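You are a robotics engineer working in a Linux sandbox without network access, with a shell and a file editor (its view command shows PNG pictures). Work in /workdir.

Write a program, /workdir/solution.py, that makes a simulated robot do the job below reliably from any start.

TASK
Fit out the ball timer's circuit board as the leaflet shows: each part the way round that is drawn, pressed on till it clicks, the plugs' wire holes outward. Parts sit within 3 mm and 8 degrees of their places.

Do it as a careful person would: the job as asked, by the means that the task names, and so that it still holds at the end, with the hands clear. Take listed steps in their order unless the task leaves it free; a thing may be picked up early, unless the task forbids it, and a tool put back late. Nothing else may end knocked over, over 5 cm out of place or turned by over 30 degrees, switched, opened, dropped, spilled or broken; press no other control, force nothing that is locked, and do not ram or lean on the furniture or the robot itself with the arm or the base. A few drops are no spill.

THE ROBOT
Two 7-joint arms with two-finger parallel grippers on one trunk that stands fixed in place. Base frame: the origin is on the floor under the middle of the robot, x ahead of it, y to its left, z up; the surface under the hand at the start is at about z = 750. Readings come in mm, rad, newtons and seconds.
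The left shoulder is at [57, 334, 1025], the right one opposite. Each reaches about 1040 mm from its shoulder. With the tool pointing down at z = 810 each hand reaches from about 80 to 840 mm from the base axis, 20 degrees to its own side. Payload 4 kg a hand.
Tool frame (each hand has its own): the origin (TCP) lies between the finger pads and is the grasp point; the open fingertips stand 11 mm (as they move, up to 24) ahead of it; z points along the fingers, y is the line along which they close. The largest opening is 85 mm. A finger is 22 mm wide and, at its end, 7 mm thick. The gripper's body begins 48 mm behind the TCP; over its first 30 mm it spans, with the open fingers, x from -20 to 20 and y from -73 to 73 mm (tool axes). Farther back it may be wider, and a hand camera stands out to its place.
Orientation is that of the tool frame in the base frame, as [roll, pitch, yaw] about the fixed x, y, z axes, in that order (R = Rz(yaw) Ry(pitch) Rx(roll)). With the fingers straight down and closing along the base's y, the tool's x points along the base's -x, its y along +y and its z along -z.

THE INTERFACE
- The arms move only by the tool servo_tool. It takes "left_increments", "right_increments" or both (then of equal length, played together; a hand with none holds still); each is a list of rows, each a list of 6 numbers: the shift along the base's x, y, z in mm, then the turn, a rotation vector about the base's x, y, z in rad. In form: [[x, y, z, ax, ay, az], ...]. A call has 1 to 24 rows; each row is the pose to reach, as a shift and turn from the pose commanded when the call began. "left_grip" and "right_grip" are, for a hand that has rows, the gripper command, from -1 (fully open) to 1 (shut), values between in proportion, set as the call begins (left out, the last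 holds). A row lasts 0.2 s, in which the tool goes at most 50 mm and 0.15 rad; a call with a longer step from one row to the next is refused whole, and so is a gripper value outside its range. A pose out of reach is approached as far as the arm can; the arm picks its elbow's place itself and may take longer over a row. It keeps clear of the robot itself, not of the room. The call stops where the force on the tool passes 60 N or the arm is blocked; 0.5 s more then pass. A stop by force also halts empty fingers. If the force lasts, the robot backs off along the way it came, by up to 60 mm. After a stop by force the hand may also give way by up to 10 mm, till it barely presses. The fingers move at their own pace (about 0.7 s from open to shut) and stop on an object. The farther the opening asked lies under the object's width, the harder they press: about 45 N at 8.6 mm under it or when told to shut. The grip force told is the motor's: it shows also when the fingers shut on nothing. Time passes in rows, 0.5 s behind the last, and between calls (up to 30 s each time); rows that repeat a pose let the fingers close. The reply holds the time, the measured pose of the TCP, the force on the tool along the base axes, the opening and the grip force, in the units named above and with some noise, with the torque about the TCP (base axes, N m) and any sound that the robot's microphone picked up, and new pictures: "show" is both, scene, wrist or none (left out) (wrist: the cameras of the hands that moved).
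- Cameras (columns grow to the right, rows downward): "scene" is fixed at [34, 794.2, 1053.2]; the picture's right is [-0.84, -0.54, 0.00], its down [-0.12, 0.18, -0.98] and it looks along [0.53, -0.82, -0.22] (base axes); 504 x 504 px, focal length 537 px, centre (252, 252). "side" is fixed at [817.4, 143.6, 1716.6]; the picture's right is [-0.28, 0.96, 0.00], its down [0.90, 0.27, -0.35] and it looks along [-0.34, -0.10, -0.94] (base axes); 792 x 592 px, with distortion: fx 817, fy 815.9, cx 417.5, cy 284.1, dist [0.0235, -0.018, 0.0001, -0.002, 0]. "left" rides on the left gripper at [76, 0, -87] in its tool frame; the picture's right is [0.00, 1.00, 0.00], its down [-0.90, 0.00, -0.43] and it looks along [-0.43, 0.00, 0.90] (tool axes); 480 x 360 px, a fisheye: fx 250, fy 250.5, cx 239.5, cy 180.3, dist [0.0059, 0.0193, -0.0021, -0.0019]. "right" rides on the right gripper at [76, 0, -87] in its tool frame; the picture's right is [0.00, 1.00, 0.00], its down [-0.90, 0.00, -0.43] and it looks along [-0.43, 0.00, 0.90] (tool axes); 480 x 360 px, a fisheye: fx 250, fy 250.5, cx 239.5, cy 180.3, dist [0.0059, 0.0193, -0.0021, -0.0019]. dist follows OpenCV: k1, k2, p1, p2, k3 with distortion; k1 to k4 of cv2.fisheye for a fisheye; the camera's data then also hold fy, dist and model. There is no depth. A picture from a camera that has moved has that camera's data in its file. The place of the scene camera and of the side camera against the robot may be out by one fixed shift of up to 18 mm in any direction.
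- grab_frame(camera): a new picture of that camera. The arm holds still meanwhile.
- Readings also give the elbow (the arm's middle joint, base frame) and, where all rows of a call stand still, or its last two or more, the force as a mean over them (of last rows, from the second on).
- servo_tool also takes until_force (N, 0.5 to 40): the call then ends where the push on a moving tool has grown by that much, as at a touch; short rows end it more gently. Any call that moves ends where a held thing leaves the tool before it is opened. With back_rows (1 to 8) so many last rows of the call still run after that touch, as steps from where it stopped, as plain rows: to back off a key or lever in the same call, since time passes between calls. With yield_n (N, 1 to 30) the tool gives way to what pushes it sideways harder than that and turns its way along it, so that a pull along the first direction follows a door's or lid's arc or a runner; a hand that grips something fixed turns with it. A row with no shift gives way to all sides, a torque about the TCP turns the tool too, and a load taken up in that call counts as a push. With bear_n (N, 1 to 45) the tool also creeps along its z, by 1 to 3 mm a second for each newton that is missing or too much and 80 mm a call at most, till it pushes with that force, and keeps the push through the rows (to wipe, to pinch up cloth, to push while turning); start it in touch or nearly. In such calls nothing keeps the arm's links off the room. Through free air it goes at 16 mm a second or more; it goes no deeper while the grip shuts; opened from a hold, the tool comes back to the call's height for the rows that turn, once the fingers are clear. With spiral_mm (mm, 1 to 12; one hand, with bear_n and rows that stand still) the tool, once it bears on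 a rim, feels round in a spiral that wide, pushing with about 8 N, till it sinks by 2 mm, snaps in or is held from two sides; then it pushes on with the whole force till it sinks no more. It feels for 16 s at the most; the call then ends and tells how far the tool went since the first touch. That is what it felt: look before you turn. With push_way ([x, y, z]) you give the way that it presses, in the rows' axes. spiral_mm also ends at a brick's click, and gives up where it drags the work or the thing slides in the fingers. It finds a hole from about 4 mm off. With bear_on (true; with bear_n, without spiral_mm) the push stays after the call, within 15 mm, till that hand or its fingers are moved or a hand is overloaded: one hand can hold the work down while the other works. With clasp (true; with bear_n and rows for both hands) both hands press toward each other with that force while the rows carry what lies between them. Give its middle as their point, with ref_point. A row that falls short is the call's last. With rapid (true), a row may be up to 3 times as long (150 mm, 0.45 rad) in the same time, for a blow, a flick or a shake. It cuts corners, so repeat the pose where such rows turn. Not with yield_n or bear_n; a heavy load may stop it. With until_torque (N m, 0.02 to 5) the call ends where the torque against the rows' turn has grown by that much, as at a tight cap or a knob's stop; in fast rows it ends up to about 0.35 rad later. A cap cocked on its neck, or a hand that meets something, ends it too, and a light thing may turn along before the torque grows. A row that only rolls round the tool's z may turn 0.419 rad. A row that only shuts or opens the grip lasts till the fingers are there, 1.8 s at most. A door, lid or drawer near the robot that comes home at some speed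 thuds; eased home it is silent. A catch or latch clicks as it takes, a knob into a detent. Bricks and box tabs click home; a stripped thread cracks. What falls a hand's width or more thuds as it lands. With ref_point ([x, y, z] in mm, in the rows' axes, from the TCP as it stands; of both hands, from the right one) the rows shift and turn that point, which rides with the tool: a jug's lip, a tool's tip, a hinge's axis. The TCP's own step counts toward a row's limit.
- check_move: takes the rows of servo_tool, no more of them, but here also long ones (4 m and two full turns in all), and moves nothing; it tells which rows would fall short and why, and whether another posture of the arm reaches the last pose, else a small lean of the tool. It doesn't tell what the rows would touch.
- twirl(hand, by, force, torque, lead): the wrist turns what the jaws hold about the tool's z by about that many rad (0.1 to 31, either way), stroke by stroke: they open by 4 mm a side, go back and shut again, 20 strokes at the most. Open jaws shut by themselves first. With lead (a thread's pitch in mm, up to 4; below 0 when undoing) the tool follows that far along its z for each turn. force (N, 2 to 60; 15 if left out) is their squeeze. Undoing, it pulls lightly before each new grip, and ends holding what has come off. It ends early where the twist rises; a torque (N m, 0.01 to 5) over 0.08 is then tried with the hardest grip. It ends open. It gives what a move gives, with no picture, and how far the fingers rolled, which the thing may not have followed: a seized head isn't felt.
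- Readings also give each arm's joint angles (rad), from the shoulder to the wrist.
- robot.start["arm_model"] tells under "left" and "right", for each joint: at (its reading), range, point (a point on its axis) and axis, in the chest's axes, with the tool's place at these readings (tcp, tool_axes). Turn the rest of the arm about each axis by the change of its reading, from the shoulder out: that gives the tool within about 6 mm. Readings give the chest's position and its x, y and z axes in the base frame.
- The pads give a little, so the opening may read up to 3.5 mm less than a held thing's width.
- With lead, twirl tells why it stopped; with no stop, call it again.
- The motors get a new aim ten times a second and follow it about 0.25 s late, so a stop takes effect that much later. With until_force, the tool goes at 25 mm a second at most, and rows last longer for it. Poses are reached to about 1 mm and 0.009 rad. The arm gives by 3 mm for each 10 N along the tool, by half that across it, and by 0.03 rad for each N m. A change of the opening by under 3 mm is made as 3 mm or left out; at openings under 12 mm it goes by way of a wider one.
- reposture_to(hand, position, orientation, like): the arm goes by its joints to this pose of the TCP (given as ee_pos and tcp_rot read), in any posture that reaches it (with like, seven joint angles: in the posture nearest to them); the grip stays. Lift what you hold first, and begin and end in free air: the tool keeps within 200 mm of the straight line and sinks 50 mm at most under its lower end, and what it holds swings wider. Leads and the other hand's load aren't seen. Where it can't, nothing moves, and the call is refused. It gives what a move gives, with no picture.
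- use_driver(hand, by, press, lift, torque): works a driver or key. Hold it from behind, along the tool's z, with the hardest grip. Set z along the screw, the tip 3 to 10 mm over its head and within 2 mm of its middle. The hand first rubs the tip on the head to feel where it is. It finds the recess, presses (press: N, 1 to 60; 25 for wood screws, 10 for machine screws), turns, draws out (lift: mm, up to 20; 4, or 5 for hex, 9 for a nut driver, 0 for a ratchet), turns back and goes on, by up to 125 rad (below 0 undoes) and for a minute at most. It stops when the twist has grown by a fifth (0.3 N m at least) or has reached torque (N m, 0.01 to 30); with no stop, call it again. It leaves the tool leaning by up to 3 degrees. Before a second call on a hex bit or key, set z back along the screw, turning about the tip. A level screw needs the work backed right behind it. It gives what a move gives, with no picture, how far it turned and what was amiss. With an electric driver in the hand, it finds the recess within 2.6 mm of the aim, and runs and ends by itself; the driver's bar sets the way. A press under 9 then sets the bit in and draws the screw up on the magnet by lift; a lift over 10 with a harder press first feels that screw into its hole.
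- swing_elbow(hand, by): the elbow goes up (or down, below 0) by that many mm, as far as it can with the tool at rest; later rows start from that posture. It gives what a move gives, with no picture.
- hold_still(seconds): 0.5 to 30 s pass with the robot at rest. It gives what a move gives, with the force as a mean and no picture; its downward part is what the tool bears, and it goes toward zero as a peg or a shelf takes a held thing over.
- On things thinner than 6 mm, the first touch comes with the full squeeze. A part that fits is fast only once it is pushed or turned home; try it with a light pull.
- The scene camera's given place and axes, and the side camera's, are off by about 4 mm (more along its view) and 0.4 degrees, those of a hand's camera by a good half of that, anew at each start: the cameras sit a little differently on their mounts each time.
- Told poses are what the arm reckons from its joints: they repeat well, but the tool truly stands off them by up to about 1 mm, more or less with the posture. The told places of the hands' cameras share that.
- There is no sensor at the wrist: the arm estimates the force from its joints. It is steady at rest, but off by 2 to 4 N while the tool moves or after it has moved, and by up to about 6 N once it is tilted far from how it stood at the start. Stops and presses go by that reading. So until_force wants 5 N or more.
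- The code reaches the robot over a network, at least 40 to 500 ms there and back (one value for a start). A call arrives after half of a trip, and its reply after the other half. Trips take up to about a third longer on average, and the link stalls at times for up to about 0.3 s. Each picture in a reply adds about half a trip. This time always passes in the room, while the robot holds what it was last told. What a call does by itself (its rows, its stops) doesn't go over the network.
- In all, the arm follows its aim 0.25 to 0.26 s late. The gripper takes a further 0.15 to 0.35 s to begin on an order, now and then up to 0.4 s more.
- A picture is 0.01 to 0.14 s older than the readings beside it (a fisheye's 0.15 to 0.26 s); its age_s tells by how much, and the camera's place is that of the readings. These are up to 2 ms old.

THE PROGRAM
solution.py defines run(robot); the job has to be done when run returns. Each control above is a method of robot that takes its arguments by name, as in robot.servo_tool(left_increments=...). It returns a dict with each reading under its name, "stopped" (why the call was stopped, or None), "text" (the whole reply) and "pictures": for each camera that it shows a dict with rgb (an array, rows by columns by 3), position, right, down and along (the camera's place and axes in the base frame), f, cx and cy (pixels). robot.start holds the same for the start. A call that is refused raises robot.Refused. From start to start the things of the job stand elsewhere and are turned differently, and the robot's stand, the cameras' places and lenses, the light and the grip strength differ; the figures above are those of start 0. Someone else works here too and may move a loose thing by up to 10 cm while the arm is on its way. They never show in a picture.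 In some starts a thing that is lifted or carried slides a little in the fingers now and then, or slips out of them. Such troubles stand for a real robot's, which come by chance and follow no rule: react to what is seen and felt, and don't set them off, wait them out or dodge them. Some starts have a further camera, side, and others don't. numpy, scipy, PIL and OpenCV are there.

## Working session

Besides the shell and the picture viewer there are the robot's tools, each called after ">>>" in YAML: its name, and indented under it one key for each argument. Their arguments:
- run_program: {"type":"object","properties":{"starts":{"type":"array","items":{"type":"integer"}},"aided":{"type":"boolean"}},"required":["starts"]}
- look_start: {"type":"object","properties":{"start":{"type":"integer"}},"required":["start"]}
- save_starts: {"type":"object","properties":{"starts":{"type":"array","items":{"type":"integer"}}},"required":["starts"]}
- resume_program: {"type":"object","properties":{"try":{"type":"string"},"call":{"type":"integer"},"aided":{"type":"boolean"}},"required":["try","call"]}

Start 0 reads:
t: 0.0
left_ee_pos: [470.4, 272.3, 1020.9]
left_tcp_rot: [3.142, 0.0, -3.141]
left_wrist_force: [0.0, 0.0, 0.0]
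left_ft_torque: [0.0, 0.0, 0.0]
left_finger_gap: 85.2
left_grip_force: 0.0
left_joint angles: [-0.632, 0.548, -1.225, 1.587, 0.524, 1.379, 2.492]
left_elbow: [226.9, 464.0, 1387.0]
right_ee_pos: [536.8, -84.1, 1022.1]
right_tcp_rot: [-3.14, -0.002, 3.14]
right_wrist_force: [0.0, 0.0, 0.0]
right_ft_torque: [0.0, 0.0, 0.0]
right_finger_gap: 85.2
right_grip_force: 0.1
right_joint angles: [0.223, 0.618, -0.49, 1.141, 0.279, 1.447, 2.47]
right_elbow: [297.1, -283.0, 1369.0]
chest position: [-0.1, -0.1, 1024.6]
chest axes: [[1.0, -0.0002, 0.0], [0.0002, 1.0, 0.0], [0.0, 0.0, 1.0]]
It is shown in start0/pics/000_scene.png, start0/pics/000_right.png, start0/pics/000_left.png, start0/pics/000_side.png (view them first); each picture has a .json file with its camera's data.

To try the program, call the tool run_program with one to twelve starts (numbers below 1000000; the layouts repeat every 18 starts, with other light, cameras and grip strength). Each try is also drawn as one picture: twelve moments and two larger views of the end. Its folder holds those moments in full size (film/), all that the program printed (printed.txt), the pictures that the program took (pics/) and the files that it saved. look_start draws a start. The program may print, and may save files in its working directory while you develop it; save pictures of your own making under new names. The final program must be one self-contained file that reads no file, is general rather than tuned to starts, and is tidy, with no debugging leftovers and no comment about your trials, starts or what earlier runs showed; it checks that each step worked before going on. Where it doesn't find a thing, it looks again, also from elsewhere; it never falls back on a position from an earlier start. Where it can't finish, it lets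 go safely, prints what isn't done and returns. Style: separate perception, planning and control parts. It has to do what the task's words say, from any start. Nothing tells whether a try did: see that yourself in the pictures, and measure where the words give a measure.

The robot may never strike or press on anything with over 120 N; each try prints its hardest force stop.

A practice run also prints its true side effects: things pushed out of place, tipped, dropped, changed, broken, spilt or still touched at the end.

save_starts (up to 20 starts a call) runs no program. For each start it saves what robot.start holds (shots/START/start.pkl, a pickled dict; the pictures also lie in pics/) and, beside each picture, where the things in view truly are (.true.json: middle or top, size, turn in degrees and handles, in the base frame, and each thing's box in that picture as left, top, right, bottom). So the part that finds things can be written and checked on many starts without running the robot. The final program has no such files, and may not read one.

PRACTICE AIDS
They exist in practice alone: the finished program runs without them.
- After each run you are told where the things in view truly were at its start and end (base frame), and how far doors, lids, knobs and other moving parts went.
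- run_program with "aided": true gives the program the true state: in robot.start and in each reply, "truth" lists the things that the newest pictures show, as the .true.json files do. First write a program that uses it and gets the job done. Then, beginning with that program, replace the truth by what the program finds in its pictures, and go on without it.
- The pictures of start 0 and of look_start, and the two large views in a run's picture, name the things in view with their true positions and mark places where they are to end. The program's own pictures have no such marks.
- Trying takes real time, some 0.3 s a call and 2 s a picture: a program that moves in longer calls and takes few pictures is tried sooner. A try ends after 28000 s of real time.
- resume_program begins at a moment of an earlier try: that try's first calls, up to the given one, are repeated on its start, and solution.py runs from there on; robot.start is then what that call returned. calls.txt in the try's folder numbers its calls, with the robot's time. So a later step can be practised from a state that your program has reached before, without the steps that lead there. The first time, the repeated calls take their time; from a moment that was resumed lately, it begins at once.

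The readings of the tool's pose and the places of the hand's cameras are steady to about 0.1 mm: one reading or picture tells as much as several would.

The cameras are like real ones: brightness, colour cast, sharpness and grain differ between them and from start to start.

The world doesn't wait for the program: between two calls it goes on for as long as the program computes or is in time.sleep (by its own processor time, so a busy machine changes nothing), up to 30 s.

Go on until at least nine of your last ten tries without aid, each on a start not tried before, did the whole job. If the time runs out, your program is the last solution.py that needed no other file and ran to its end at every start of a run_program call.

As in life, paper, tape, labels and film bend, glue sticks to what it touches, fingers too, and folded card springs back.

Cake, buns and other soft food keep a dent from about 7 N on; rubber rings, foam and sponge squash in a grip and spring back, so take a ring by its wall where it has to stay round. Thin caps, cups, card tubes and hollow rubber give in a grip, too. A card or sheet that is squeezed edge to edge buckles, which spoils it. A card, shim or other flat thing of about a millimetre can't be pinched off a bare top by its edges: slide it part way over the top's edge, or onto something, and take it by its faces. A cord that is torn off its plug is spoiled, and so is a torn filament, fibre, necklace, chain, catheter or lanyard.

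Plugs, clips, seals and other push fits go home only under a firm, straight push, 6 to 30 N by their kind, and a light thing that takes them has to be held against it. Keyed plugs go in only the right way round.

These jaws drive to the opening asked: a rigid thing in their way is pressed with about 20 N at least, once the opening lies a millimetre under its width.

```bash
cd /workdir; ls -laR . | head -60; for f in start0/pics/*.json; do echo $f; cat $f; echo; done; nproc; free -g; python3 -c "import cv2, scipy, numpy; print(cv2.__version__, scipy.__version__, numpy.__version__)"
```

```text
.:
total 16
drwxr-xr-x  4 agent agent 4096 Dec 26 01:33 .
drwxr-xr-x 22 root  root  4096 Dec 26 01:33 ..
drwxr-xr-x  2 agent agent 4096 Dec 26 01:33 pics
drwxr-xr-x  3 agent agent 4096 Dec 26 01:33 start0

./pics:
total 8
drwxr-xr-x 2 agent agent 4096 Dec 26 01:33 .
drwxr-xr-x 4 agent agent 4096 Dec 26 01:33 ..

./start0:
total 12
drwxr-xr-x 3 agent agent 4096 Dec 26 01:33 .
drwxr-xr-x 4 agent agent 4096 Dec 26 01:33 ..
drwxr-xr-x 2 agent agent 4096 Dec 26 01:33 pics

./start0/pics:
total 1592
drwxr-xr-x 2 agent agent   4096 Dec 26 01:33 .
drwxr-xr-x 3 agent agent   4096 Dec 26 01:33 ..
-rw-r--r-- 1 agent agent    264 Jan  1  1970 000_left.json
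-rw-r--r-- 1 agent agent 264532 Jan  1  1970 000_left.png
-rw-r--r-- 1 agent agent    271 Jan  1  1970 000_right.json
-rw-r--r-- 1 agent agent 255824 Jan  1  1970 000_right.png
-rw-r--r-- 1 agent agent    194 Jan  1  1970 000_scene.json
-rw-r--r-- 1 agent agent 409589 Jan  1  1970 000_scene.png
-rw-r--r-- 1 agent agent    273 Jan  1  1970 000_side.json
-rw-r--r-- 1 agent agent 671074 Jan  1  1970 000_side.png
start0/pics/000_left.json
{"position": [395.0, 272.5, 1108.8], "right": [-0.0001, 1.0, 0.0001], "down": [0.9025, 0.0, 0.4305], "along": [0.4305, 0.0, -0.9025], "f": 250.0, "cx": 239.5, "cy": 180.3, "fy": 250.5, "dist": [0.0059, 0.0193, -0.0021, -0.0019], "model": "fisheye", "age_s": 0.225}
start0/pics/000_right.json
{"position": [461.4, -82.8, 1109.2], "right": [0.0012, 1.0, -0.0006], "down": [0.9031, -0.0008, 0.4293], "along": [0.4293, -0.001, -0.9032], "f": 250.0, "cx": 239.5, "cy": 180.3, "fy": 250.5, "dist": [0.0059, 0.0193, -0.0021, -0.0019], "model": "fisheye", "age_s": 0.208}
start0/pics/000_scene.json
{"position": [34.0, 794.2, 1053.2], "right": [-0.8422, -0.5391, 0.0], "down": [-0.1174, 0.1833, -0.976], "along": [0.5262, -0.822, -0.2177], "f": 537.0, "cx": 252.0, "cy": 252.0, "age_s": 0.042}
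start0/pics/000_side.json
{"position": [817.4, 143.6, 1716.6], "right": [-0.2846, 0.9586, 0.0], "down": [0.8979, 0.2666, -0.3502], "along": [-0.3357, -0.0997, -0.9367], "f": 817.0, "cx": 417.5, "cy": 284.1, "fy": 815.9, "dist": [0.0235, -0.018, 0.0001, -0.002, 0], "model": "radial", "age_s": 0.036}
2
               total        used        free      shared  buff/cache   available
Mem:               3           0           3           0           0           3
Swap:              0           0           0
4.12.0 1.16.1 2.3.5
```

View /workdir/start0/pics/000_scene.png

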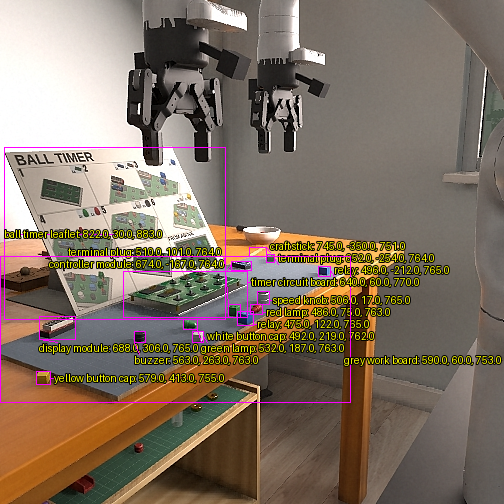

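View /workdir/start0/pics/000_right.png

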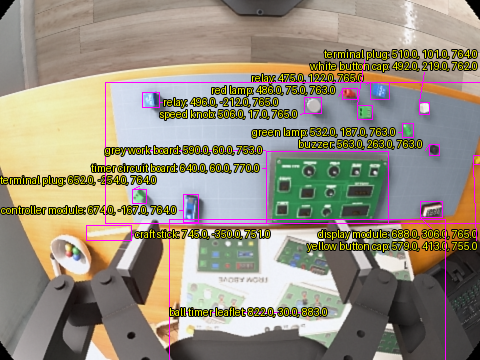

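View /workdir/start0/pics/000_left.png

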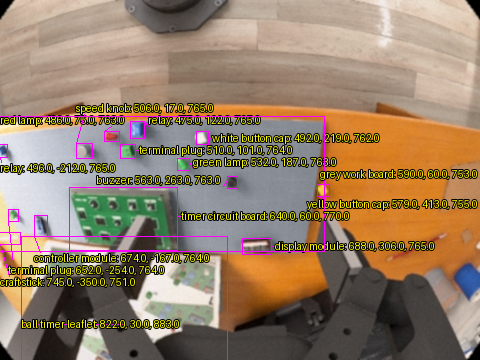

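View /workdir/start0/pics/000_side.png

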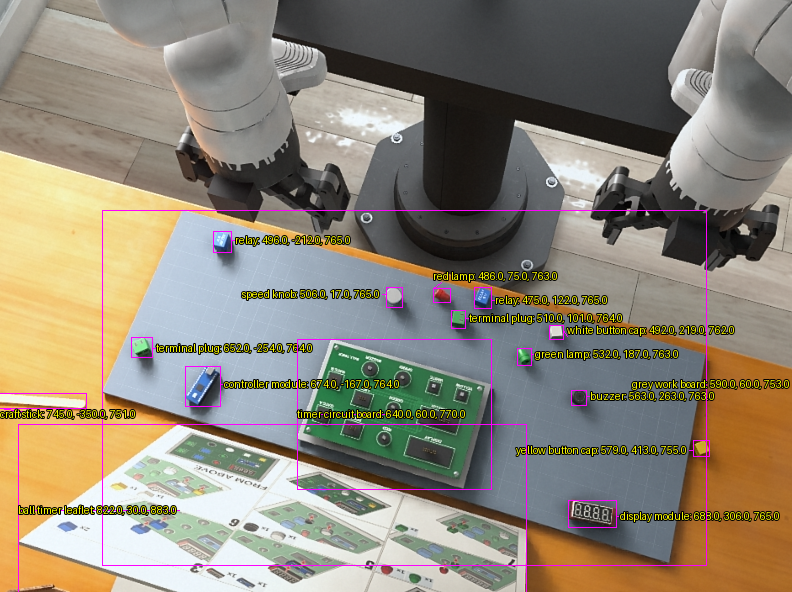

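>>> save_starts:
  starts: [0,1,2,3,4,5,6,7,8,9,10,11,12,13,14,15,16,17]

```text
shots/0: start.pkl, pics/000_scene.true.json, pics/000_right.true.json, pics/000_left.true.json, pics/000_side.true.json
shots/1: start.pkl, pics/000_scene.true.json, pics/000_right.true.json, pics/000_left.true.json, pics/000_side.true.json
shots/2: start.pkl, pics/000_scene.true.json, pics/000_right.true.json, pics/000_left.true.json, pics/000_side.true.json
shots/3: start.pkl, pics/000_scene.true.json, pics/000_right.true.json, pics/000_left.true.json, pics/000_side.true.json
shots/4: start.pkl, pics/000_scene.true.json, pics/000_right.true.json, pics/000_left.true.json, pics/000_side.true.json
shots/5: start.pkl, pics/000_scene.true.json, pics/000_right.true.json, pics/000_left.true.json, pics/000_side.true.json
shots/6: start.pkl, pics/000_scene.true.json, pics/000_right.true.json, pics/000_left.true.json, pics/000_side.true.json
shots/7: start.pkl, pics/000_scene.true.json, pics/000_right.true.json, pics/000_left.true.json, pics/000_side.true.json
shots/8: start.pkl, pics/000_scene.true.json, pics/000_right.true.json, pics/000_left.true.json, pics/000_side.true.json
shots/9: start.pkl, pics/000_scene.true.json, pics/000_right.true.json, pics/000_left.true.json, pics/000_side.true.json
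shots/10: start.pkl, pics/000_scene.true.json, pics/000_right.true.json, pics/000_left.true.json, pics/000_side.true.json
shots/11: start.pkl, pics/000_scene.true.json, pics/000_right.true.json, pics/000_left.true.json, pics/000_side.true.json
shots/12: start.pkl, pics/000_scene.true.json, pics/000_right.true.json, pics/000_left.true.json, pics/000_side.true.json
shots/13: start.pkl, pics/000_scene.true.json, pics/000_right.true.json, pics/000_left.true.json, pics/000_side.true.json
shots/14: start.pkl, pics/000_scene.true.json, pics/000_right.true.json, pics/000_left.true.json, pics/000_side.true.json
shots/15: start.pkl, pics/000_scene.true.json, pics/000_right.true.json, pics/000_left.true.json, pics/000_side.true.json
shots/16: start.pkl, pics/000_scene.true.json, pics/000_right.true.json, pics/000_left.true.json, pics/000_side.true.json
shots/17: start.pkl, pics/000_scene.true.json, pics/000_right.true.json, pics/000_left.true.json, pics/000_side.true.json
```

```bash
cd /workdir; ls shots/0 shots/0/pics; cat shots/0/pics/000_side.true.json; python3 -c "
import pickle
d=pickle.load(open('shots/0/start.pkl','rb'))
for k,v in d.items():
    if k=='pictures':
        for c,p in v.items(): print(c,{a:(b.shape if a=='rgb' else b) for a,b in p.items()})
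    else: print(k,':',v)
"; pip list 2>/dev/null
```

```text
shots/0:
pics
start.pkl

shots/0/pics:
000_left.json
000_left.png
000_left.true.json
000_right.json
000_right.png
000_right.true.json
000_scene.json
000_scene.png
000_scene.true.json
000_side.json
000_side.png
000_side.true.json
{"time_s": 0.0, "things": [{"name": "display module", "centre": [688.0, 306.0, 765.0], "size": [50.0, 20.0, 17.0], "yaw": 96.0, "tilt": 0, "foot_top_z": [757.0, 774.0], "box": [568, 500, 616, 527]}, {"name": "controller module", "centre": [674.0, -167.0, 764.0], "size": [45.0, 18.0, 14.0], "yaw": -12.0, "tilt": 0, "foot_top_z": [757.0, 771.0], "box": [185, 366, 220, 406]}, {"name": "relay", "centre": [475.0, 122.0, 765.0], "size": [19.0, 15.0, 16.0], "yaw": 175.0, "tilt": 0, "foot_top_z": [757.0, 773.0], "box": [474, 287, 491, 308]}, {"name": "relay", "centre": [496.0, -212.0, 765.0], "size": [19.0, 15.0, 16.0], "yaw": 3.0, "tilt": 0, "foot_top_z": [757.0, 773.0], "box": [213, 231, 231, 252]}, {"name": "red lamp", "centre": [486.0, 75.0, 763.0], "size": [13.0, 13.0, 20.0], "yaw": 31.0, "tilt": 104, "foot_top_z": [753.0, 773.0], "box": [433, 288, 450, 302]}, {"name": "green lamp", "centre": [532.0, 187.0, 763.0], "size": [13.0, 13.0, 20.0], "yaw": -94.0, "tilt": 104, "foot_top_z": [753.0, 773.0], "box": [517, 348, 531, 365]}, {"name": "buzzer", "centre": [563.0, 263.0, 763.0], "size": [16.0, 16.0, 12.0], "yaw": 162.0, "tilt": 0, "foot_top_z": [757.0, 769.0], "box": [571, 390, 586, 405]}, {"name": "speed knob", "centre": [506.0, 17.0, 765.0], "size": [20.0, 20.0, 17.0], "yaw": -92.0, "tilt": 0, "foot_top_z": [757.0, 774.0], "box": [386, 287, 402, 307]}, {"name": "yellow button cap", "centre": [579.0, 413.0, 755.0], "size": [13.0, 13.0, 11.0], "yaw": 38.0, "tilt": 0, "foot_top_z": [750.0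, 761.0], "box": [693, 440, 709, 456]}, {"name": "white button cap", "centre": [492.0, 219.0, 762.0], "size": [13.0, 13.0, 11.0], "yaw": -159.0, "tilt": 0, "foot_top_z": [757.0, 768.0], "box": [549, 325, 563, 339]}, {"name": "terminal plug", "centre": [510.0, 101.0, 764.0], "size": [15.0, 16.0, 15.0], "yaw": -83.0, "tilt": 0, "foot_top_z": [757.0, 772.0], "box": [451, 310, 465, 328]}, {"name": "terminal plug", "centre": [652.0, -254.0, 764.0], "size": [15.0, 16.0, 15.0], "yaw": 42.0, "tilt": 0, "foot_top_z": [757.0, 772.0], "box": [131, 337, 152, 357]}, {"name": "grey work board", "centre": [590.0, 60.0, 753.0], "size": [680.0, 250.0, 7.0], "yaw": -90.0, "tilt": 0, "foot_top_z": [750.0, 757.0], "box": [102, 210, 706, 565]}, {"name": "timer circuit board", "centre": [640.0, 60.0, 770.0], "size": [200.0, 126.0, 26.0], "yaw": -90.0, "tilt": 0, "foot_top_z": [757.0, 783.0], "box": [297, 339, 491, 489]}, {"name": "ball timer leaflet", "centre": [822.0, 30.0, 883.0], "size": [420.0, 193.0, 265.0], "yaw": -90.0, "tilt": 0, "foot_top_z": [750.0, 1015.0], "box": [18, 424, 526, 596]}, {"name": "craft stick", "centre": [745.0, -350.0, 751.0], "size": [114.0, 10.0, 2.0], "yaw": -78.0, "tilt": 0, "foot_top_z": [750.0, 752.0], "box": [-3, 393, 86, 408]}]}stopped : None
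text : t: 0.0
left_ee_pos: [470.4, 272.3, 1020.9]
left_tcp_rot: [3.142, 0.0, -3.141]
left_wrist_force: [0.0, 0.0, 0.0]
left_ft_torque: [0.0, 0.0, 0.0]
left_finger_gap: 85.2
left_grip_force: 0.0
left_joint angles: [-0.632, 0.548, -1.225, 1.587, 0.524, 1.379, 2.492]
left_elbow: [226.9, 464.0, 1387.0]
right_ee_pos: [536.8, -84.1, 1022.1]
right_tcp_rot: [-3.14, -0.002, 3.14]
right_wrist_force: [0.0, 0.0, 0.0]
right_ft_torque: [0.0, 0.0, 0.0]
right_finger_gap: 85.2
right_grip_force: 0.1
right_joint angles: [0.223, 0.618, -0.49, 1.141, 0.279, 1.447, 2.47]
right_elbow: [297.1, -283.0, 1369.0]
chest position: [-0.1, -0.1, 1024.6]
chest axes: [[1.0, -0.0002, 0.0], [0.0002, 1.0, 0.0], [0.0, 0.0, 1.0]]
t : 0.0
left_ee_pos : [470.4, 272.3, 1020.9]
left_tcp_rot : [3.142, 0.0, -3.141]
left_wrist_force : [0.0, 0.0, 0.0]
left_ft_torque : [0.0, 0.0, 0.0]
left_finger_gap : 85.2
left_grip_force : 0.0
left_joint angles : [-0.632, 0.548, -1.225, 1.587, 0.524, 1.379, 2.492]
left_elbow : [226.9, 464.0, 1387.0]
right_ee_pos : [536.8, -84.1, 1022.1]
right_tcp_rot : [-3.14, -0.002, 3.14]
right_wrist_force : [0.0, 0.0, 0.0]
right_ft_torque : [0.0, 0.0, 0.0]
right_finger_gap : 85.2
right_grip_force : 0.1
right_joint angles : [0.223, 0.618, -0.49, 1.141, 0.279, 1.447, 2.47]
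right_elbow : [297.1, -283.0, 1369.0]
chest position : [-0.1, -0.1, 1024.6]
chest axes : [[1.0, -0.0002, 0.0], [0.0002, 1.0, 0.0], [0.0, 0.0, 1.0]]
scene {'position': array([  34. ,  794.2, 1053.2]), 'right': array([-0.8422, -0.5391,  0.    ]), 'down': array([-0.1174,  0.1833, -0.976 ]), 'along': array([ 0.5262, -0.822 , -0.2177]), 'f': 537.0, 'cx': 252.0, 'cy': 252.0, 'age_s': 0.042, 'rgb': (504, 504, 3)}
right {'position': array([ 461.4,  -82.8, 1109.2]), 'right': array([ 1.2e-03,  1.0e+00, -6.0e-04]), 'down': array([ 9.031e-01, -8.000e-04,  4.293e-01]), 'along': array([ 0.4293, -0.001 , -0.9032]), 'f': 250.0, 'cx': 239.5, 'cy': 180.3, 'fy': 250.5, 'dist': array([ 0.0059,  0.0193, -0.0021, -0.0019]), 'model': 'fisheye', 'age_s': 0.208, 'rgb': (360, 480, 3)}
left {'position': array([ 395. ,  272.5, 1108.8]), 'right': array([-1.e-04,  1.e+00,  1.e-04]), 'down': array([0.9025, 0.    , 0.4305]), 'along': array([ 0.4305,  0.    , -0.9025]), 'f': 250.0, 'cx': 239.5, 'cy': 180.3, 'fy': 250.5, 'dist': array([ 0.0059,  0.0193, -0.0021, -0.0019]), 'model': 'fisheye', 'age_s': 0.225, 'rgb': (360, 480, 3)}
side {'position': array([ 817.4,  143.6, 1716.6]), 'right': array([-0.2846,  0.9586,  0.    ]), 'down': array([ 0.8979,  0.2666, -0.3502]), 'along': array([-0.3357, -0.0997, -0.9367]), 'f': 817.0, 'cx': 417.5, 'cy': 284.1, 'fy': 815.9, 'dist': array([ 0.0235, -0.018 ,  0.0001, -0.002 ,  0.    ]), 'model': 'radial', 'age_s': 0.036, 'rgb': (592, 792, 3)}
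arm_model : {'left': {'at': [-0.63181, 0.54891, -1.22557, 1.58598, 0.52308, 1.37933, 2.49285], 'range': [[-3.05433, 3.05433], [-2.19911, 2.19911], [-3.05433, 3.05433], [0.03491, 2.53073], [-3.05433, 3.05433], [-2.04204, 2.04204], [-3.05433, 3.05433]], 'point': [[60.0, 330.0, -128.4], [56.8, 334.3, 0.0], [141.6, 404.3, 179.5], [227.3, 464.4, 362.1], [387.5, 335.9, 325.7], [470.3, 272.9, 305.6], [470.2, 272.7, 138.2]], 'axis': [[0.0, 0.0, -1.0], [-0.5906, 0.8069, 0.0], [0.421, 0.3082, 0.8531], [0.4479, 0.7472, -0.4909], [0.7823, -0.5934, -0.1895], [0.6043, 0.7968, -0.0004], [0.0003, -0.0008, -1.0]], 'slides': [False, False, False, False, False, False, False], 'tcp': [470.3, 272.5, -3.9], 'tool_axes': [[-1.0, 0.0001, -0.0003], [0.0001, 1.0, -0.0008], [0.0003, -0.0008, -1.0]]}, 'right': {'at': [0.22358, 0.61802, -0.49061, 1.14214, 0.27873, 1.44618, 2.47034], 'range': [[-3.05433, 3.05433], [-2.19911, 2.19911], [-3.05433, 3.05433], [0.03491, 2.53073], [-3.05433, 3.05433], [-2.04204, 2.04204], [-3.05433, 3.05433]], 'point': [[60.0, -330.0, -128.4], [61.2, -335.2, 0.0], [181.5, -314.4, 171.5], [296.7, -282.5, 344.7], [455.1, -149.1, 320.2], [537.3, -83.7, 306.8], [537.0, -83.7, 139.4]], 'axis': [[0.0, 0.0, 1.0], [-0.2217, 0.9751, 0.0], [-0.5649, -0.1284, -0.8151], [-0.57, 0.775, 0.2729], [-0.7775, -0.6162, 0.126], [-0.6211, 0.7837, -0.0001], [0.0012, 0.0011, 1.0]], 'slides': [False, False, False, False, False, False, False], 'tcp': [536.9, -83.9, -2.7], 'tool_axes': [[-1.0, 0.0011, 0.0012], [0.0011, 1.0, -0.0011], [-0.0012, -0.0011, -1.0]]}}
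```

```bash
cd /workdir; python3 -c "
import json,glob
for s in range(18):
    T={}
    for c in ['side','scene','left','right']:
        for t in json.load(open(f'shots/{s}/pics/000_{c}.true.json'))['things']:
            T[(t['name'],tuple(t['centre']))]=t
    print('==',s)
    for k,t in sorted(T.items()): print('  ',t['name'],t['centre'],t['size'],t['yaw'],t['tilt'],t['foot_top_z'])
" > /tmp/all.txt; head -120 /tmp/all.txt; grep -E "circuit|leaflet|work board" /tmp/all.txt; python3 -m pip list 2>/dev/null; which gcc g++ cc; python3 --version
```

```text
== 0
   ball timer leaflet [822.0, 30.0, 883.0] [420.0, 193.0, 265.0] -90.0 0 [750.0, 1015.0]
   buzzer [563.0, 263.0, 763.0] [16.0, 16.0, 12.0] 162.0 0 [757.0, 769.0]
   controller module [674.0, -167.0, 764.0] [45.0, 18.0, 14.0] -12.0 0 [757.0, 771.0]
   craft stick [745.0, -350.0, 751.0] [114.0, 10.0, 2.0] -78.0 0 [750.0, 752.0]
   display module [688.0, 306.0, 765.0] [50.0, 20.0, 17.0] 96.0 0 [757.0, 774.0]
   green lamp [532.0, 187.0, 763.0] [13.0, 13.0, 20.0] -94.0 104 [753.0, 773.0]
   grey work board [590.0, 60.0, 753.0] [680.0, 250.0, 7.0] -90.0 0 [750.0, 757.0]
   red lamp [486.0, 75.0, 763.0] [13.0, 13.0, 20.0] 31.0 104 [753.0, 773.0]
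   relay [475.0, 122.0, 765.0] [19.0, 15.0, 16.0] 175.0 0 [757.0, 773.0]
   relay [496.0, -212.0, 765.0] [19.0, 15.0, 16.0] 3.0 0 [757.0, 773.0]
   speed knob [506.0, 17.0, 765.0] [20.0, 20.0, 17.0] -92.0 0 [757.0, 774.0]
   terminal plug [510.0, 101.0, 764.0] [15.0, 16.0, 15.0] -83.0 0 [757.0, 772.0]
   terminal plug [652.0, -254.0, 764.0] [15.0, 16.0, 15.0] 42.0 0 [757.0, 772.0]
   timer circuit board [640.0, 60.0, 770.0] [200.0, 126.0, 26.0] -90.0 0 [757.0, 783.0]
   white button cap [492.0, 219.0, 762.0] [13.0, 13.0, 11.0] -159.0 0 [757.0, 768.0]
   yellow button cap [579.0, 413.0, 755.0] [13.0, 13.0, 11.0] 38.0 0 [750.0, 761.0]
== 1
   buzzer [588.0, -123.0, 763.0] [16.0, 16.0, 12.0] -124.0 0 [757.0, 769.0]
   controller module [598.0, -319.0, 764.0] [45.0, 18.0, 14.0] 15.0 0 [757.0, 771.0]
   display module [634.0, 262.0, 763.0] [50.0, 20.0, 17.0] 23.0 14 [750.0, 776.0]
   green lamp [555.0, -406.0, 763.0] [13.0, 13.0, 20.0] 14.0 104 [753.0, 773.0]
   grey work board [640.0, -90.0, 753.0] [680.0, 250.0, 7.0] -90.0 0 [750.0, 757.0]
   red lamp [646.0, 194.0, 763.0] [13.0, 13.0, 20.0] -4.0 104 [753.0, 773.0]
   relay [547.0, -368.0, 765.0] [19.0, 15.0, 16.0] 96.0 0 [757.0, 773.0]
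   relay [596.0, -195.0, 765.0] [19.0, 15.0, 16.0] 30.0 0 [757.0, 773.0]
   speed knob [547.0, 146.0, 765.0] [20.0, 20.0, 17.0] 88.0 0 [757.0, 774.0]
   terminal plug [624.0, -278.0, 764.0] [15.0, 16.0, 15.0] -51.0 0 [757.0, 772.0]
   terminal plug [746.0, -263.0, 764.0] [15.0, 16.0, 15.0] 130.0 0 [757.0, 772.0]
   timer circuit board [690.0, -90.0, 770.0] [200.0, 126.0, 26.0] -90.0 0 [757.0, 783.0]
   white button cap [605.0, -25.0, 762.0] [13.0, 13.0, 11.0] 58.0 0 [757.0, 768.0]
   yellow button cap [607.0, -245.0, 762.0] [13.0, 13.0, 11.0] 52.0 0 [757.0, 768.0]
== 2
   ball timer leaflet [872.0, -170.0, 883.0] [420.0, 193.0, 265.0] -90.0 0 [750.0, 1015.0]
   buzzer [727.0, 66.0, 763.0] [16.0, 16.0, 12.0] -24.0 0 [757.0, 769.0]
   controller module [572.0, -179.0, 764.0] [45.0, 18.0, 14.0] 37.0 0 [757.0, 771.0]
   ball timer leaflet [822.0, 30.0, 883.0] [420.0, 193.0, 265.0] -90.0 0 [750.0, 1015.0]
   grey work board [590.0, 60.0, 753.0] [680.0, 250.0, 7.0] -90.0 0 [750.0, 757.0]
   timer circuit board [640.0, 60.0, 770.0] [200.0, 126.0, 26.0] -90.0 0 [757.0, 783.0]
   grey work board [640.0, -90.0, 753.0] [680.0, 250.0, 7.0] -90.0 0 [750.0, 757.0]
   timer circuit board [690.0, -90.0, 770.0] [200.0, 126.0, 26.0] -90.0 0 [757.0, 783.0]
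   ball timer leaflet [872.0, -170.0, 883.0] [420.0, 193.0, 265.0] -90.0 0 [750.0, 1015.0]
Python 3.13.15Traceback (most recent call last):
  File "<string>", line 9, in <module>
    for k,t in sorted(T.items()): print('  ',t['name'],t['centre'],t['size'],t['yaw'],t['tilt'],t['foot_top_z'])
                                                                   ~^^^^^^^^
KeyError: 'size'
which: no gcc in (/usr/local/sbin:/usr/local/bin:/usr/sbin:/usr/bin:/sbin:/bin)
which: no g++ in (/usr/local/sbin:/usr/local/bin:/usr/sbin:/usr/bin:/sbin:/bin)
which: no cc in (/usr/local/sbin:/usr/local/bin:/usr/sbin:/usr/bin:/sbin:/bin)
```

```bash
cd /workdir; python3 -c "
from PIL import Image
for n,rng in enumerate([range(0,6),range(6,12),range(12,18)]):
    W=Image.new('RGB',(792*3,592*2))
    for i,s in enumerate(rng):
        W.paste(Image.open(f'shots/{s}/pics/000_side.png'),((i%3)*792,(i//3)*592))
    W.save(f'/tmp/side{n}.png')
"
```

```text
(no output)
```

```bash
cd /workdir; python3 -c "
import json,glob
for s in range(18):
    T={}
    for c in ['side','scene','left','right']:
        try:
            for t in json.load(open(f'shots/{s}/pics/000_{c}.true.json'))['things']:
                T[(t['name'],tuple(t.get('centre',[])))]=t
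        except FileNotFoundError: print('no',c)
    print('==',s)
    for k,t in sorted(T.items()):
        if 'size' in t: print('  ',t['name'],t['centre'],t['size'],t['yaw'],t['tilt'],t['foot_top_z'])
        else: print('  ',t)
" > /tmp/all.txt; cat /tmp/all.txt | sed 's/\.0//g'; ls /usr/local/lib/python3.13/site-packages
```

```text
== 0
   ball timer leaflet [822, 30, 883] [420, 193, 265] -90 0 [750, 1015]
   buzzer [563, 263, 763] [16, 16, 12] 162 0 [757, 769]
   controller module [674, -167, 764] [45, 18, 14] -12 0 [757, 771]
   craft stick [745, -350, 751] [114, 10, 2] -78 0 [750, 752]
   display module [688, 306, 765] [50, 20, 17] 96 0 [757, 774]
   green lamp [532, 187, 763] [13, 13, 20] -94 104 [753, 773]
   grey work board [590, 60, 753] [680, 250, 7] -90 0 [750, 757]
   red lamp [486, 75, 763] [13, 13, 20] 31 104 [753, 773]
   relay [475, 122, 765] [19, 15, 16] 175 0 [757, 773]
   relay [496, -212, 765] [19, 15, 16] 3 0 [757, 773]
   speed knob [506, 17, 765] [20, 20, 17] -92 0 [757, 774]
   terminal plug [510, 101, 764] [15, 16, 15] -83 0 [757, 772]
   terminal plug [652, -254, 764] [15, 16, 15] 42 0 [757, 772]
   timer circuit board [640, 60, 770] [200, 126, 26] -90 0 [757, 783]
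   white button cap [492, 219, 762] [13, 13, 11] -159 0 [757, 768]
   yellow button cap [579, 413, 755] [13, 13, 11] 38 0 [750, 761]
== 1
   buzzer [588, -123, 763] [16, 16, 12] -124 0 [757, 769]
   controller module [598, -319, 764] [45, 18, 14] 15 0 [757, 771]
   display module [634, 262, 763] [50, 20, 17] 23 14 [750, 776]
   green lamp [555, -406, 763] [13, 13, 20] 14 104 [753, 773]
   grey work board [640, -90, 753] [680, 250, 7] -90 0 [750, 757]
   red lamp [646, 194, 763] [13, 13, 20] -4 104 [753, 773]
   relay [547, -368, 765] [19, 15, 16] 96 0 [757, 773]
   relay [596, -195, 765] [19, 15, 16] 30 0 [757, 773]
   speed knob [547, 146, 765] [20, 20, 17] 88 0 [757, 774]
   terminal plug [624, -278, 764] [15, 16, 15] -51 0 [757, 772]
   terminal plug [746, -263, 764] [15, 16, 15] 130 0 [757, 772]
   timer circuit board [690, -90, 770] [200, 126, 26] -90 0 [757, 783]
   white button cap [605, -25, 762] [13, 13, 11] 58 0 [757, 768]
   yellow button cap [607, -245, 762] [13, 13, 11] 52 0 [757, 768]
== 2
   ball timer leaflet [872, -170, 883] [420, 193, 265] -90 0 [750, 1015]
   buzzer [727, 66, 763] [16, 16, 12] -24 0 [757, 769]
   controller module [572, -179, 764] [45, 18, 14] 37 0 [757, 771]
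   {'name': 'ctrl key', 'centre': [865, 340, 854], 'handles': [[865, 340, 856]], 'moves': 'slides', 'axis': [0, 0, -1], 'now': -0, 'shut_open': [0, 2]}
   display module [622, 140, 765] [50, 20, 17] -25 0 [757, 774]
   green lamp [578, -251, 763] [13, 13, 20] -34 104 [753, 773]
   grey work board [640, -140, 753] [680, 250, 7] -90 0 [750, 757]
   red lamp [570, -135, 763] [13, 13, 20] -99 104 [753, 773]
   relay [539, -117, 765] [19, 15, 16] -51 0 [757, 773]
   relay [731, -371, 765] [19, 15, 16] -26 0 [757, 773]
   speed knob [557, 152, 765] [20, 20, 17] 141 0 [757, 774]
   terminal plug [546, -367, 764] [15, 16, 15] -43 0 [757, 772]
   terminal plug [656, -356, 764] [15, 16, 15] 19 0 [757, 772]
   timer circuit board [690, -140, 770] [200, 126, 26] -90 0 [757, 783]
   white button cap [751, 216, 756] [13, 13, 11] 156 90 [750, 763]
   yellow button cap [640, 45, 762] [13, 13, 11] 35 0 [757, 768]
== 3
   buzzer [617, 320, 763] [16, 16, 12] 43 0 [757, 769]
   controller module [711, -166, 764] [45, 18, 14] 1 0 [757, 771]
   display module [748, 374, 765] [50, 20, 17] -70 0 [757, 774]
   green lamp [659, -201, 763] [13, 13, 20] 16 104 [753, 773]
   red lamp [704, 307, 763] [13, 13, 20] 7 104 [753, 773]
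   relay [673, 129, 765] [19, 15, 16] -32 0 [757, 773]
   relay [700, -248, 765] [19, 15, 16] -174 0 [757, 773]
   speed knob [690, 396, 765] [20, 20, 17] 158 0 [757, 774]
   terminal plug [640, -24, 764] [15, 16, 15] 124 0 [757, 772]
   terminal plug [746, -294, 757] [15, 16, 15] 145 0 [750, 765]
   white button cap [792, 288, 762] [13, 13, 11] 139 0 [757, 768]
   yellow button cap [618, 272, 762] [13, 13, 11] 108 0 [757, 768]
== 4
   buzzer [647, 326, 763] [16, 16, 12] 11 0 [757, 769]
   controller module [523, -273, 764] [45, 18, 14] 102 0 [757, 771]
   display module [540, 134, 765] [50, 20, 17] 9 0 [757, 774]
   green lamp [571, -299, 763] [13, 13, 20] -31 104 [753, 773]
   red lamp [532, 240, 763] [13, 13, 20] 0 104 [753, 773]
   relay [551, -85, 765] [19, 15, 16] -27 0 [757, 773]
   relay [661, -208, 765] [19, 15, 16] 28 0 [757, 773]
   speed knob [699, 360, 758] [20, 20, 17] 136 0 [750, 767]
   terminal plug [584, -149, 764] [15, 16, 15] 94 0 [757, 772]
   terminal plug [680, -130, 764] [15, 16, 15] -174 0 [757, 772]
   white button cap [597, 318, 762] [13, 13, 11] 3 0 [757, 768]
   yellow button cap [752, 286, 762] [13, 13, 11] 101 0 [757, 768]
== 5
   ball timer leaflet [922, -20, 883] [420, 193, 265] -90 0 [750, 1015]
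   buzzer [619, 54, 763] [16, 16, 12] -153 0 [757, 769]
   controller module [632, -182, 764] [45, 18, 14] 83 0 [757, 771]
   display module [605, 299, 765] [50, 20, 17] -27 0 [757, 774]
   green lamp [771, -339, 756] [13, 13, 20] -81 104 [745, 767]
   grey work board [690, 10, 753] [680, 250, 7] -90 0 [750, 757]
   red lamp [713, 285, 763] [13, 13, 20] -16 104 [753, 773]
   relay [646, -1, 765] [19, 15, 16] -1 0 [757, 773]
   relay [701, -142, 765] [19, 15, 16] -75 0 [757, 773]
   speed knob [640, 239, 765] [20, 20, 17] 61 0 [757, 774]
   terminal plug [569, -213, 764] [15, 16, 15] -25 0 [757, 772]
   terminal plug [599, -47, 764] [15, 16, 15] -158 0 [757, 772]
   timer circuit board [740, 10, 770] [200, 126, 26] -90 0 [757, 783]
   white button cap [664, 162, 762] [13, 13, 11] 72 0 [757, 768]
   yellow button cap [603, 137, 762] [13, 13, 11] -94 0 [757, 768]
== 6
   {'name': 'alt key', 'centre': [839, 506, 854], 'handles': [[839, 506, 856]], 'moves': 'slides', 'axis': [0, 0, -1], 'now': -0, 'shut_open': [0, 2]}
   buzzer [611, 189, 763] [16, 16, 12] 86 0 [757, 769]
   controller module [550, -277, 764] [45, 18, 14] 114 0 [757, 771]
   {'name': 'ctrl key', 'centre': [815, 540, 854], 'handles': [[815, 540, 856]], 'moves': 'slides', 'axis': [0, 0, -1], 'now': -0, 'shut_open': [0, 2], 'box': [462, 272, 468, 277]}
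   display module [520, 333, 765] [50, 20, 17] -121 0 [757, 774]
   {'name': 'fn key', 'centre': [827, 523, 854], 'handles': [[827, 523, 856]], 'moves': 'slides', 'axis': [0, 0, -1], 'now': -0, 'shut_open': [0, 2], 'box': [456, 276, 462, 282]}
   green lamp [599, -295, 760] [13, 13, 20] -99 0 [750, 770]
   grey work board [590, 60, 753] [680, 250, 7] -90 0 [750, 757]
   red lamp [502, 380, 763] [13, 13, 20] 32 104 [753, 773]
   relay [552, -6, 765] [19, 15, 16] -70 0 [757, 773]
   relay [630, -193, 765] [19, 15, 16] 122 0 [757, 773]
   speed knob [571, 337, 765] [20, 20, 17] -97 0 [757, 774]
   terminal plug [485, -100, 764] [15, 16, 15] 124 0 [757, 772]
   terminal plug [555, 32, 764] [15, 16, 15] 9 0 [757, 772]
   white button cap [470, 23, 762] [13, 13, 11] -24 0 [757, 768]
   yellow button cap [619, 250, 762] [13, 13, 11] -69 0 [757, 768]
== 7
   buzzer [601, -178, 763] [16, 16, 12] -5 0 [757, 769]
   controller module [619, -282, 764] [45, 18, 14] 116 0 [757, 771]
   {'name': 'ctrl key', 'centre': [815, 440, 854], 'handles': [[815, 440, 856]], 'moves': 'slides', 'axis': [0, 0, -1], 'now': -0, 'shut_open': [0, 2]}
   display module [560, 279, 765] [50, 20, 17] -84 0 [757, 774]
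   {'name': 'fn key', 'centre': [827, 423, 854], 'handles': [[827, 423, 856]], 'moves': 'slides', 'axis': [0, 0, -1], 'now': -0, 'shut_open': [0, 2]}
   green lamp [540, -394, 756] [13, 13, 20] -6 104 [747, 765]
   grey work board [590, -40, 753] [680, 250, 7] -90 0 [750, 757]
   red lamp [704, 173, 763] [13, 13, 20] 5 104 [753, 773]
   relay [479, -191, 765] [19, 15, 16] 6 0 [757, 773]
   relay [520, -302, 765] [19, 15, 16] -94 0 [757, 773]
   speed knob [668, 222, 765] [20, 20, 17] -14 0 [757, 774]
   terminal plug [670, -300, 764] [15, 16, 15] 72 0 [757, 772]
   terminal plug [671, -334, 764] [15, 16, 15] 158 0 [757, 772]
   timer circuit board [640, -40, 770] [200, 126, 26] -90 0 [757, 783]
   white button cap [623, 315, 755] [13, 13, 11] -114 0 [750, 761]
   yellow button cap [546, 62, 762] [13, 13, 11] 78 0 [757, 768]
== 8
   buzzer [788, 277, 756] [16, 16, 12] 63 180 [750, 762]
   controller module [640, -400, 764] [45, 18, 14] 101 0 [757, 771]
   display module [735, 78, 765] [50, 20, 17] 55 0 [757, 774]
   green lamp [684, -247, 763] [13, 13, 20] 6 104 [753, 773]
   grey work board [740, -90, 753] [680, 250, 7] -90 0 [750, 757]
   red lamp [732, 283, 756] [13, 13, 20] -17 104 [746, 766]
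   relay [672, -165, 765] [19, 15, 16] -101 0 [757, 773]
   relay [696, -98, 765] [19, 15, 16] -30 0 [757, 773]
   speed knob [650, 32, 765] [20, 20, 17] -100 0 [757, 774]
   terminal plug [709, -410, 764] [15, 16, 15] 96 0 [757, 772]
   terminal plug [762, -401, 764] [15, 16, 15] -109 0 [757, 772]
   timer circuit board [790, -90, 770] [200, 126, 26] -90 0 [757, 783]
   white button cap [678, 223, 762] [13, 13, 11] -154 0 [757, 768]
   yellow button cap [654, -121, 762] [13, 13, 11] 28 0 [757, 768]
== 9
   buzzer [739, 221, 763] [16, 16, 12] -30 0 [757, 769]
   controller module [623, 72, 764] [45, 18, 14] 139 0 [757, 771]
   display module [603, 152, 765] [50, 20, 17] -14 0 [757, 774]
   green lamp [633, -111, 763] [13, 13, 20] -61 104 [753, 773]
   grey work board [690, 10, 753] [680, 250, 7] -90 0 [750, 757]
   red lamp [644, 9, 763] [13, 13, 20] -50 104 [753, 773]
   relay [633, -165, 765] [19, 15, 16] 88 0 [757, 773]
   relay [748, -276, 765] [19, 15, 16] 42 0 [757, 773]
   speed knob [632, 246, 765] [20, 20, 17] 3 0 [757, 774]
   terminal plug [603, -12, 764] [15, 16, 15] -179 0 [757, 772]
   terminal plug [783, -227, 764] [15, 16, 15] -154 0 [757, 772]
   timer circuit board [740, 10, 770] [200, 126, 26] -90 0 [757, 783]
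   white button cap [744, 133, 762] [13, 13, 11] 28 0 [757, 768]
   yellow button cap [660, 282, 762] [13, 13, 11] -109 0 [757, 768]
== 10
   buzzer [598, 112, 763] [16, 16, 12] 120 0 [757, 769]
   controller module [577, 22, 764] [45, 18, 14] 36 0 [757, 771]
   display module [639, 297, 765] [50, 20, 17] -17 0 [757, 774]
   green lamp [637, 73, 763] [13, 13, 20] -101 104 [753, 773]
   grey work board [690, 10, 753] [680, 250, 7] -90 0 [750, 757]
   red lamp [626, 262, 763] [13, 13, 20] 34 104 [753, 773]
   relay [587, -203, 765] [19, 15, 16] 100 0 [757, 773]
   relay [734, -150, 765] [19, 15, 16] -91 0 [757, 773]
   speed knob [609, 219, 765] [20, 20, 17] -19 0 [757, 774]
   terminal plug [566, -139, 764] [15, 16, 15] 146 0 [757, 772]
   terminal plug [733, -311, 764] [15, 16, 15] 55 0 [757, 772]
   timer circuit board [740, 10, 770] [200, 126, 26] -90 0 [757, 783]
   white button cap [715, 301, 762] [13, 13, 11] -69 0 [757, 768]
   yellow button cap [786, 144, 762] [13, 13, 11] 155 0 [757, 768]
== 11
   buzzer [711, 240, 763] [16, 16, 12] 15 0 [757, 769]
   controller module [715, -203, 764] [45, 18, 14] 34 0 [757, 771]
   display module [726, 312, 765] [50, 20, 17] 116 0 [757, 774]
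   green lamp [619, -245, 763] [13, 13, 20] 16 104 [753, 773]
   red lamp [638, 73, 763] [13, 13, 20] 64 104 [753, 773]
   relay [650, -161, 765] [19, 15, 16] -34 0 [757, 773]
   relay [723, -309, 765] [19, 15, 16] 179 0 [757, 773]
   speed knob [673, 249, 765] [20, 20, 17] -132 0 [757, 774]
   terminal plug [656, -207, 764] [15, 16, 15] -136 0 [757, 772]
   terminal plug [666, -306, 764] [15, 16, 15] -17 0 [757, 772]
   white button cap [633, 316, 762] [13, 13, 11] 21 0 [757, 768]
   yellow button cap [638, 180, 762] [13, 13, 11] 45 0 [757, 768]
== 12
   buzzer [581, 269, 763] [16, 16, 12] -41 0 [757, 769]
   controller module [626, -54, 764] [45, 18, 14] 151 0 [757, 771]
   display module [609, 225, 765] [50, 20, 17] -2 0 [757, 774]
   green lamp [574, -155, 763] [13, 13, 20] 102 104 [753, 773]
   red lamp [651, 349, 763] [13, 13, 20] -62 104 [753, 773]
   relay [661, -225, 765] [19, 15, 16] -38 0 [757, 773]
   relay [745, -272, 765] [19, 15, 16] -157 0 [757, 773]
   speed knob [705, 380, 765] [20, 20, 17] 70 0 [757, 774]
   terminal plug [568, 65, 764] [15, 16, 15] -54 0 [757, 772]
   terminal plug [601, -295, 758] [15, 16, 15] -161 90 [750, 766]
   white button cap [781, 280, 762] [13, 13, 11] -58 0 [757, 768]
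   yellow button cap [641, 96, 762] [13, 13, 11] 78 0 [757, 768]
== 13
   ball timer leaflet [822, -20, 883] [420, 193, 265] -90 0 [750, 1015]
   buzzer [511, 32, 763] [16, 16, 12] -36 0 [757, 769]
   controller module [708, -309, 764] [45, 18, 14] 170 0 [757, 771]
   display module [626, 292, 765] [50, 20, 17] -38 0 [757, 774]
   green lamp [592, 197, 763] [13, 13, 20] 126 104 [753, 773]
   grey work board [590, 10, 753] [680, 250, 7] -90 0 [750, 757]
   red lamp [640, -114, 763] [13, 13, 20] -34 104 [753, 773]
   relay [472, -320, 765] [19, 15, 16] -49 0 [757, 773]
   relay [657, -232, 765] [19, 15, 16] 70 0 [757, 773]
   speed knob [473, 193, 765] [20, 20, 17] -162 0 [757, 774]
   terminal plug [466, -73, 764] [15, 16, 15] -116 0 [757, 772]
   terminal plug [559, -155, 764] [15, 16, 15] 107 0 [757, 772]
   timer circuit board [640, 10, 770] [200, 126, 26] -90 0 [757, 783]
   white button cap [600, 238, 762] [13, 13, 11] 21 0 [757, 768]
   yellow button cap [480, -8, 762] [13, 13, 11] 134 0 [757, 768]
== 14
   ball timer leaflet [872, -20, 883] [420, 193, 265] -90 0 [750, 1015]
   buzzer [643, 365, 756] [16, 16, 12] -30 0 [750, 762]
   controller module [597, -328, 764] [45, 18, 14] -7 0 [757, 771]
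   display module [574, 164, 765] [50, 20, 17] -105 0 [757, 774]
   green lamp [753, -137, 763] [13, 13, 20] 125 104 [753, 773]
   grey work board [640, 10, 753] [680, 250, 7] -90 0 [750, 757]
   red lamp [648, 314, 763] [13, 13, 20] -50 104 [753, 773]
   relay [639, -166, 765] [19, 15, 16] -121 0 [757, 773]
   relay [653, -328, 765] [19, 15, 16] -30 0 [757, 773]
   speed knob [566, 299, 765] [20, 20, 17] 137 0 [757, 774]
   terminal plug [522, -278, 764] [15, 16, 15] -75 0 [757, 772]
   terminal plug [593, -141, 764] [15, 16, 15] -120 0 [757, 772]
   timer circuit board [690, 10, 770] [200, 126, 26] -90 0 [757, 783]
   white button cap [522, 211, 762] [13, 13, 11] 23 0 [757, 768]
   yellow button cap [540, -31, 762] [13, 13, 11] 102 0 [757, 768]
== 15
   ball timer leaflet [872, -70, 883] [420, 193, 265] -90 0 [750, 1015]
   buzzer [568, -116, 763] [16, 16, 12] -53 0 [757, 769]
   controller module [636, -319, 764] [45, 18, 14] 45 0 [757, 771]
   display module [545, 48, 765] [50, 20, 17] -143 0 [757, 774]
   green lamp [707, 110, 763] [13, 13, 20] -128 104 [753, 773]
   grey work board [640, -40, 753] [680, 250, 7] -90 0 [750, 757]
   red lamp [762, 170, 763] [13, 13, 20] 13 104 [753, 773]
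   relay [539, -344, 765] [19, 15, 16] -168 0 [757, 773]
   relay [569, -12, 765] [19, 15, 16] 139 0 [757, 773]
   speed knob [560, 133, 765] [20, 20, 17] -34 0 [757, 774]
   terminal plug [542, -243, 764] [15, 16, 15] -43 0 [757, 772]
   terminal plug [718, -313, 764] [15, 16, 15] 24 0 [757, 772]
   timer circuit board [690, -40, 770] [200, 126, 26] -90 0 [757, 783]
   white button cap [583, 246, 762] [13, 13, 11] -148 0 [757, 768]
   yellow button cap [620, 314, 755] [13, 13, 11] 101 0 [750, 761]
== 16
   ball timer leaflet [872, 30, 883] [420, 193, 265] -90 0 [750, 1015]
   buzzer [672, 248, 763] [16, 16, 12] -160 0 [757, 769]
   controller module [578, 58, 764] [45, 18, 14] -24 0 [757, 771]
   display module [531, 129, 765] [50, 20, 17] 96 0 [757, 774]
   green lamp [594, -75, 763] [13, 13, 20] -125 104 [753, 773]
   grey work board [640, 60, 753] [680, 250, 7] -90 0 [750, 757]
   red lamp [714, 306, 763] [13, 13, 20] 67 104 [753, 773]
   relay [533, -213, 765] [19, 15, 16] 140 0 [757, 773]
   relay [637, -147, 765] [19, 15, 16] 149 0 [757, 773]
   speed knob [743, 265, 765] [20, 20, 17] -169 0 [757, 774]
   terminal plug [539, -180, 764] [15, 16, 15] 92 0 [757, 772]
   terminal plug [646, -72, 764] [15, 16, 15] -1 0 [757, 772]
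   timer circuit board [690, 60, 770] [200, 126, 26] -90 0 [757, 783]
   white button cap [573, -22, 762] [13, 13, 11] -155 0 [757, 768]
   yellow button cap [554, 242, 762] [13, 13, 11] -170 0 [757, 768]
== 17
   buzzer [571, 239, 763] [16, 16, 12] 52 0 [757, 769]
   controller module [661, -321, 764] [45, 18, 14] 60 0 [757, 771]
   display module [649, 160, 765] [50, 20, 17] 78 0 [757, 774]
   green lamp [579, -217, 763] [13, 13, 20] 13 104 [753, 773]
   grey work board [690, 10, 753] [680, 250, 7] -90 0 [750, 757]
   red lamp [639, 42, 763] [13, 13, 20] -3 104 [753, 773]
   relay [594, 32, 765] [19, 15, 16] -133 0 [757, 773]
   relay [698, -228, 765] [19, 15, 16] 176 0 [757, 773]
   speed knob [647, -74, 765] [20, 20, 17] -85 0 [757, 774]
   terminal plug [747, -148, 764] [15, 16, 15] -159 0 [757, 772]
   terminal plug [756, -279, 764] [15, 16, 15] 3 0 [757, 772]
   timer circuit board [740, 10, 770] [200, 126, 26] -90 0 [757, 783]
   white button cap [723, 182, 762] [13, 13, 11] 131 0 [757, 768]
```

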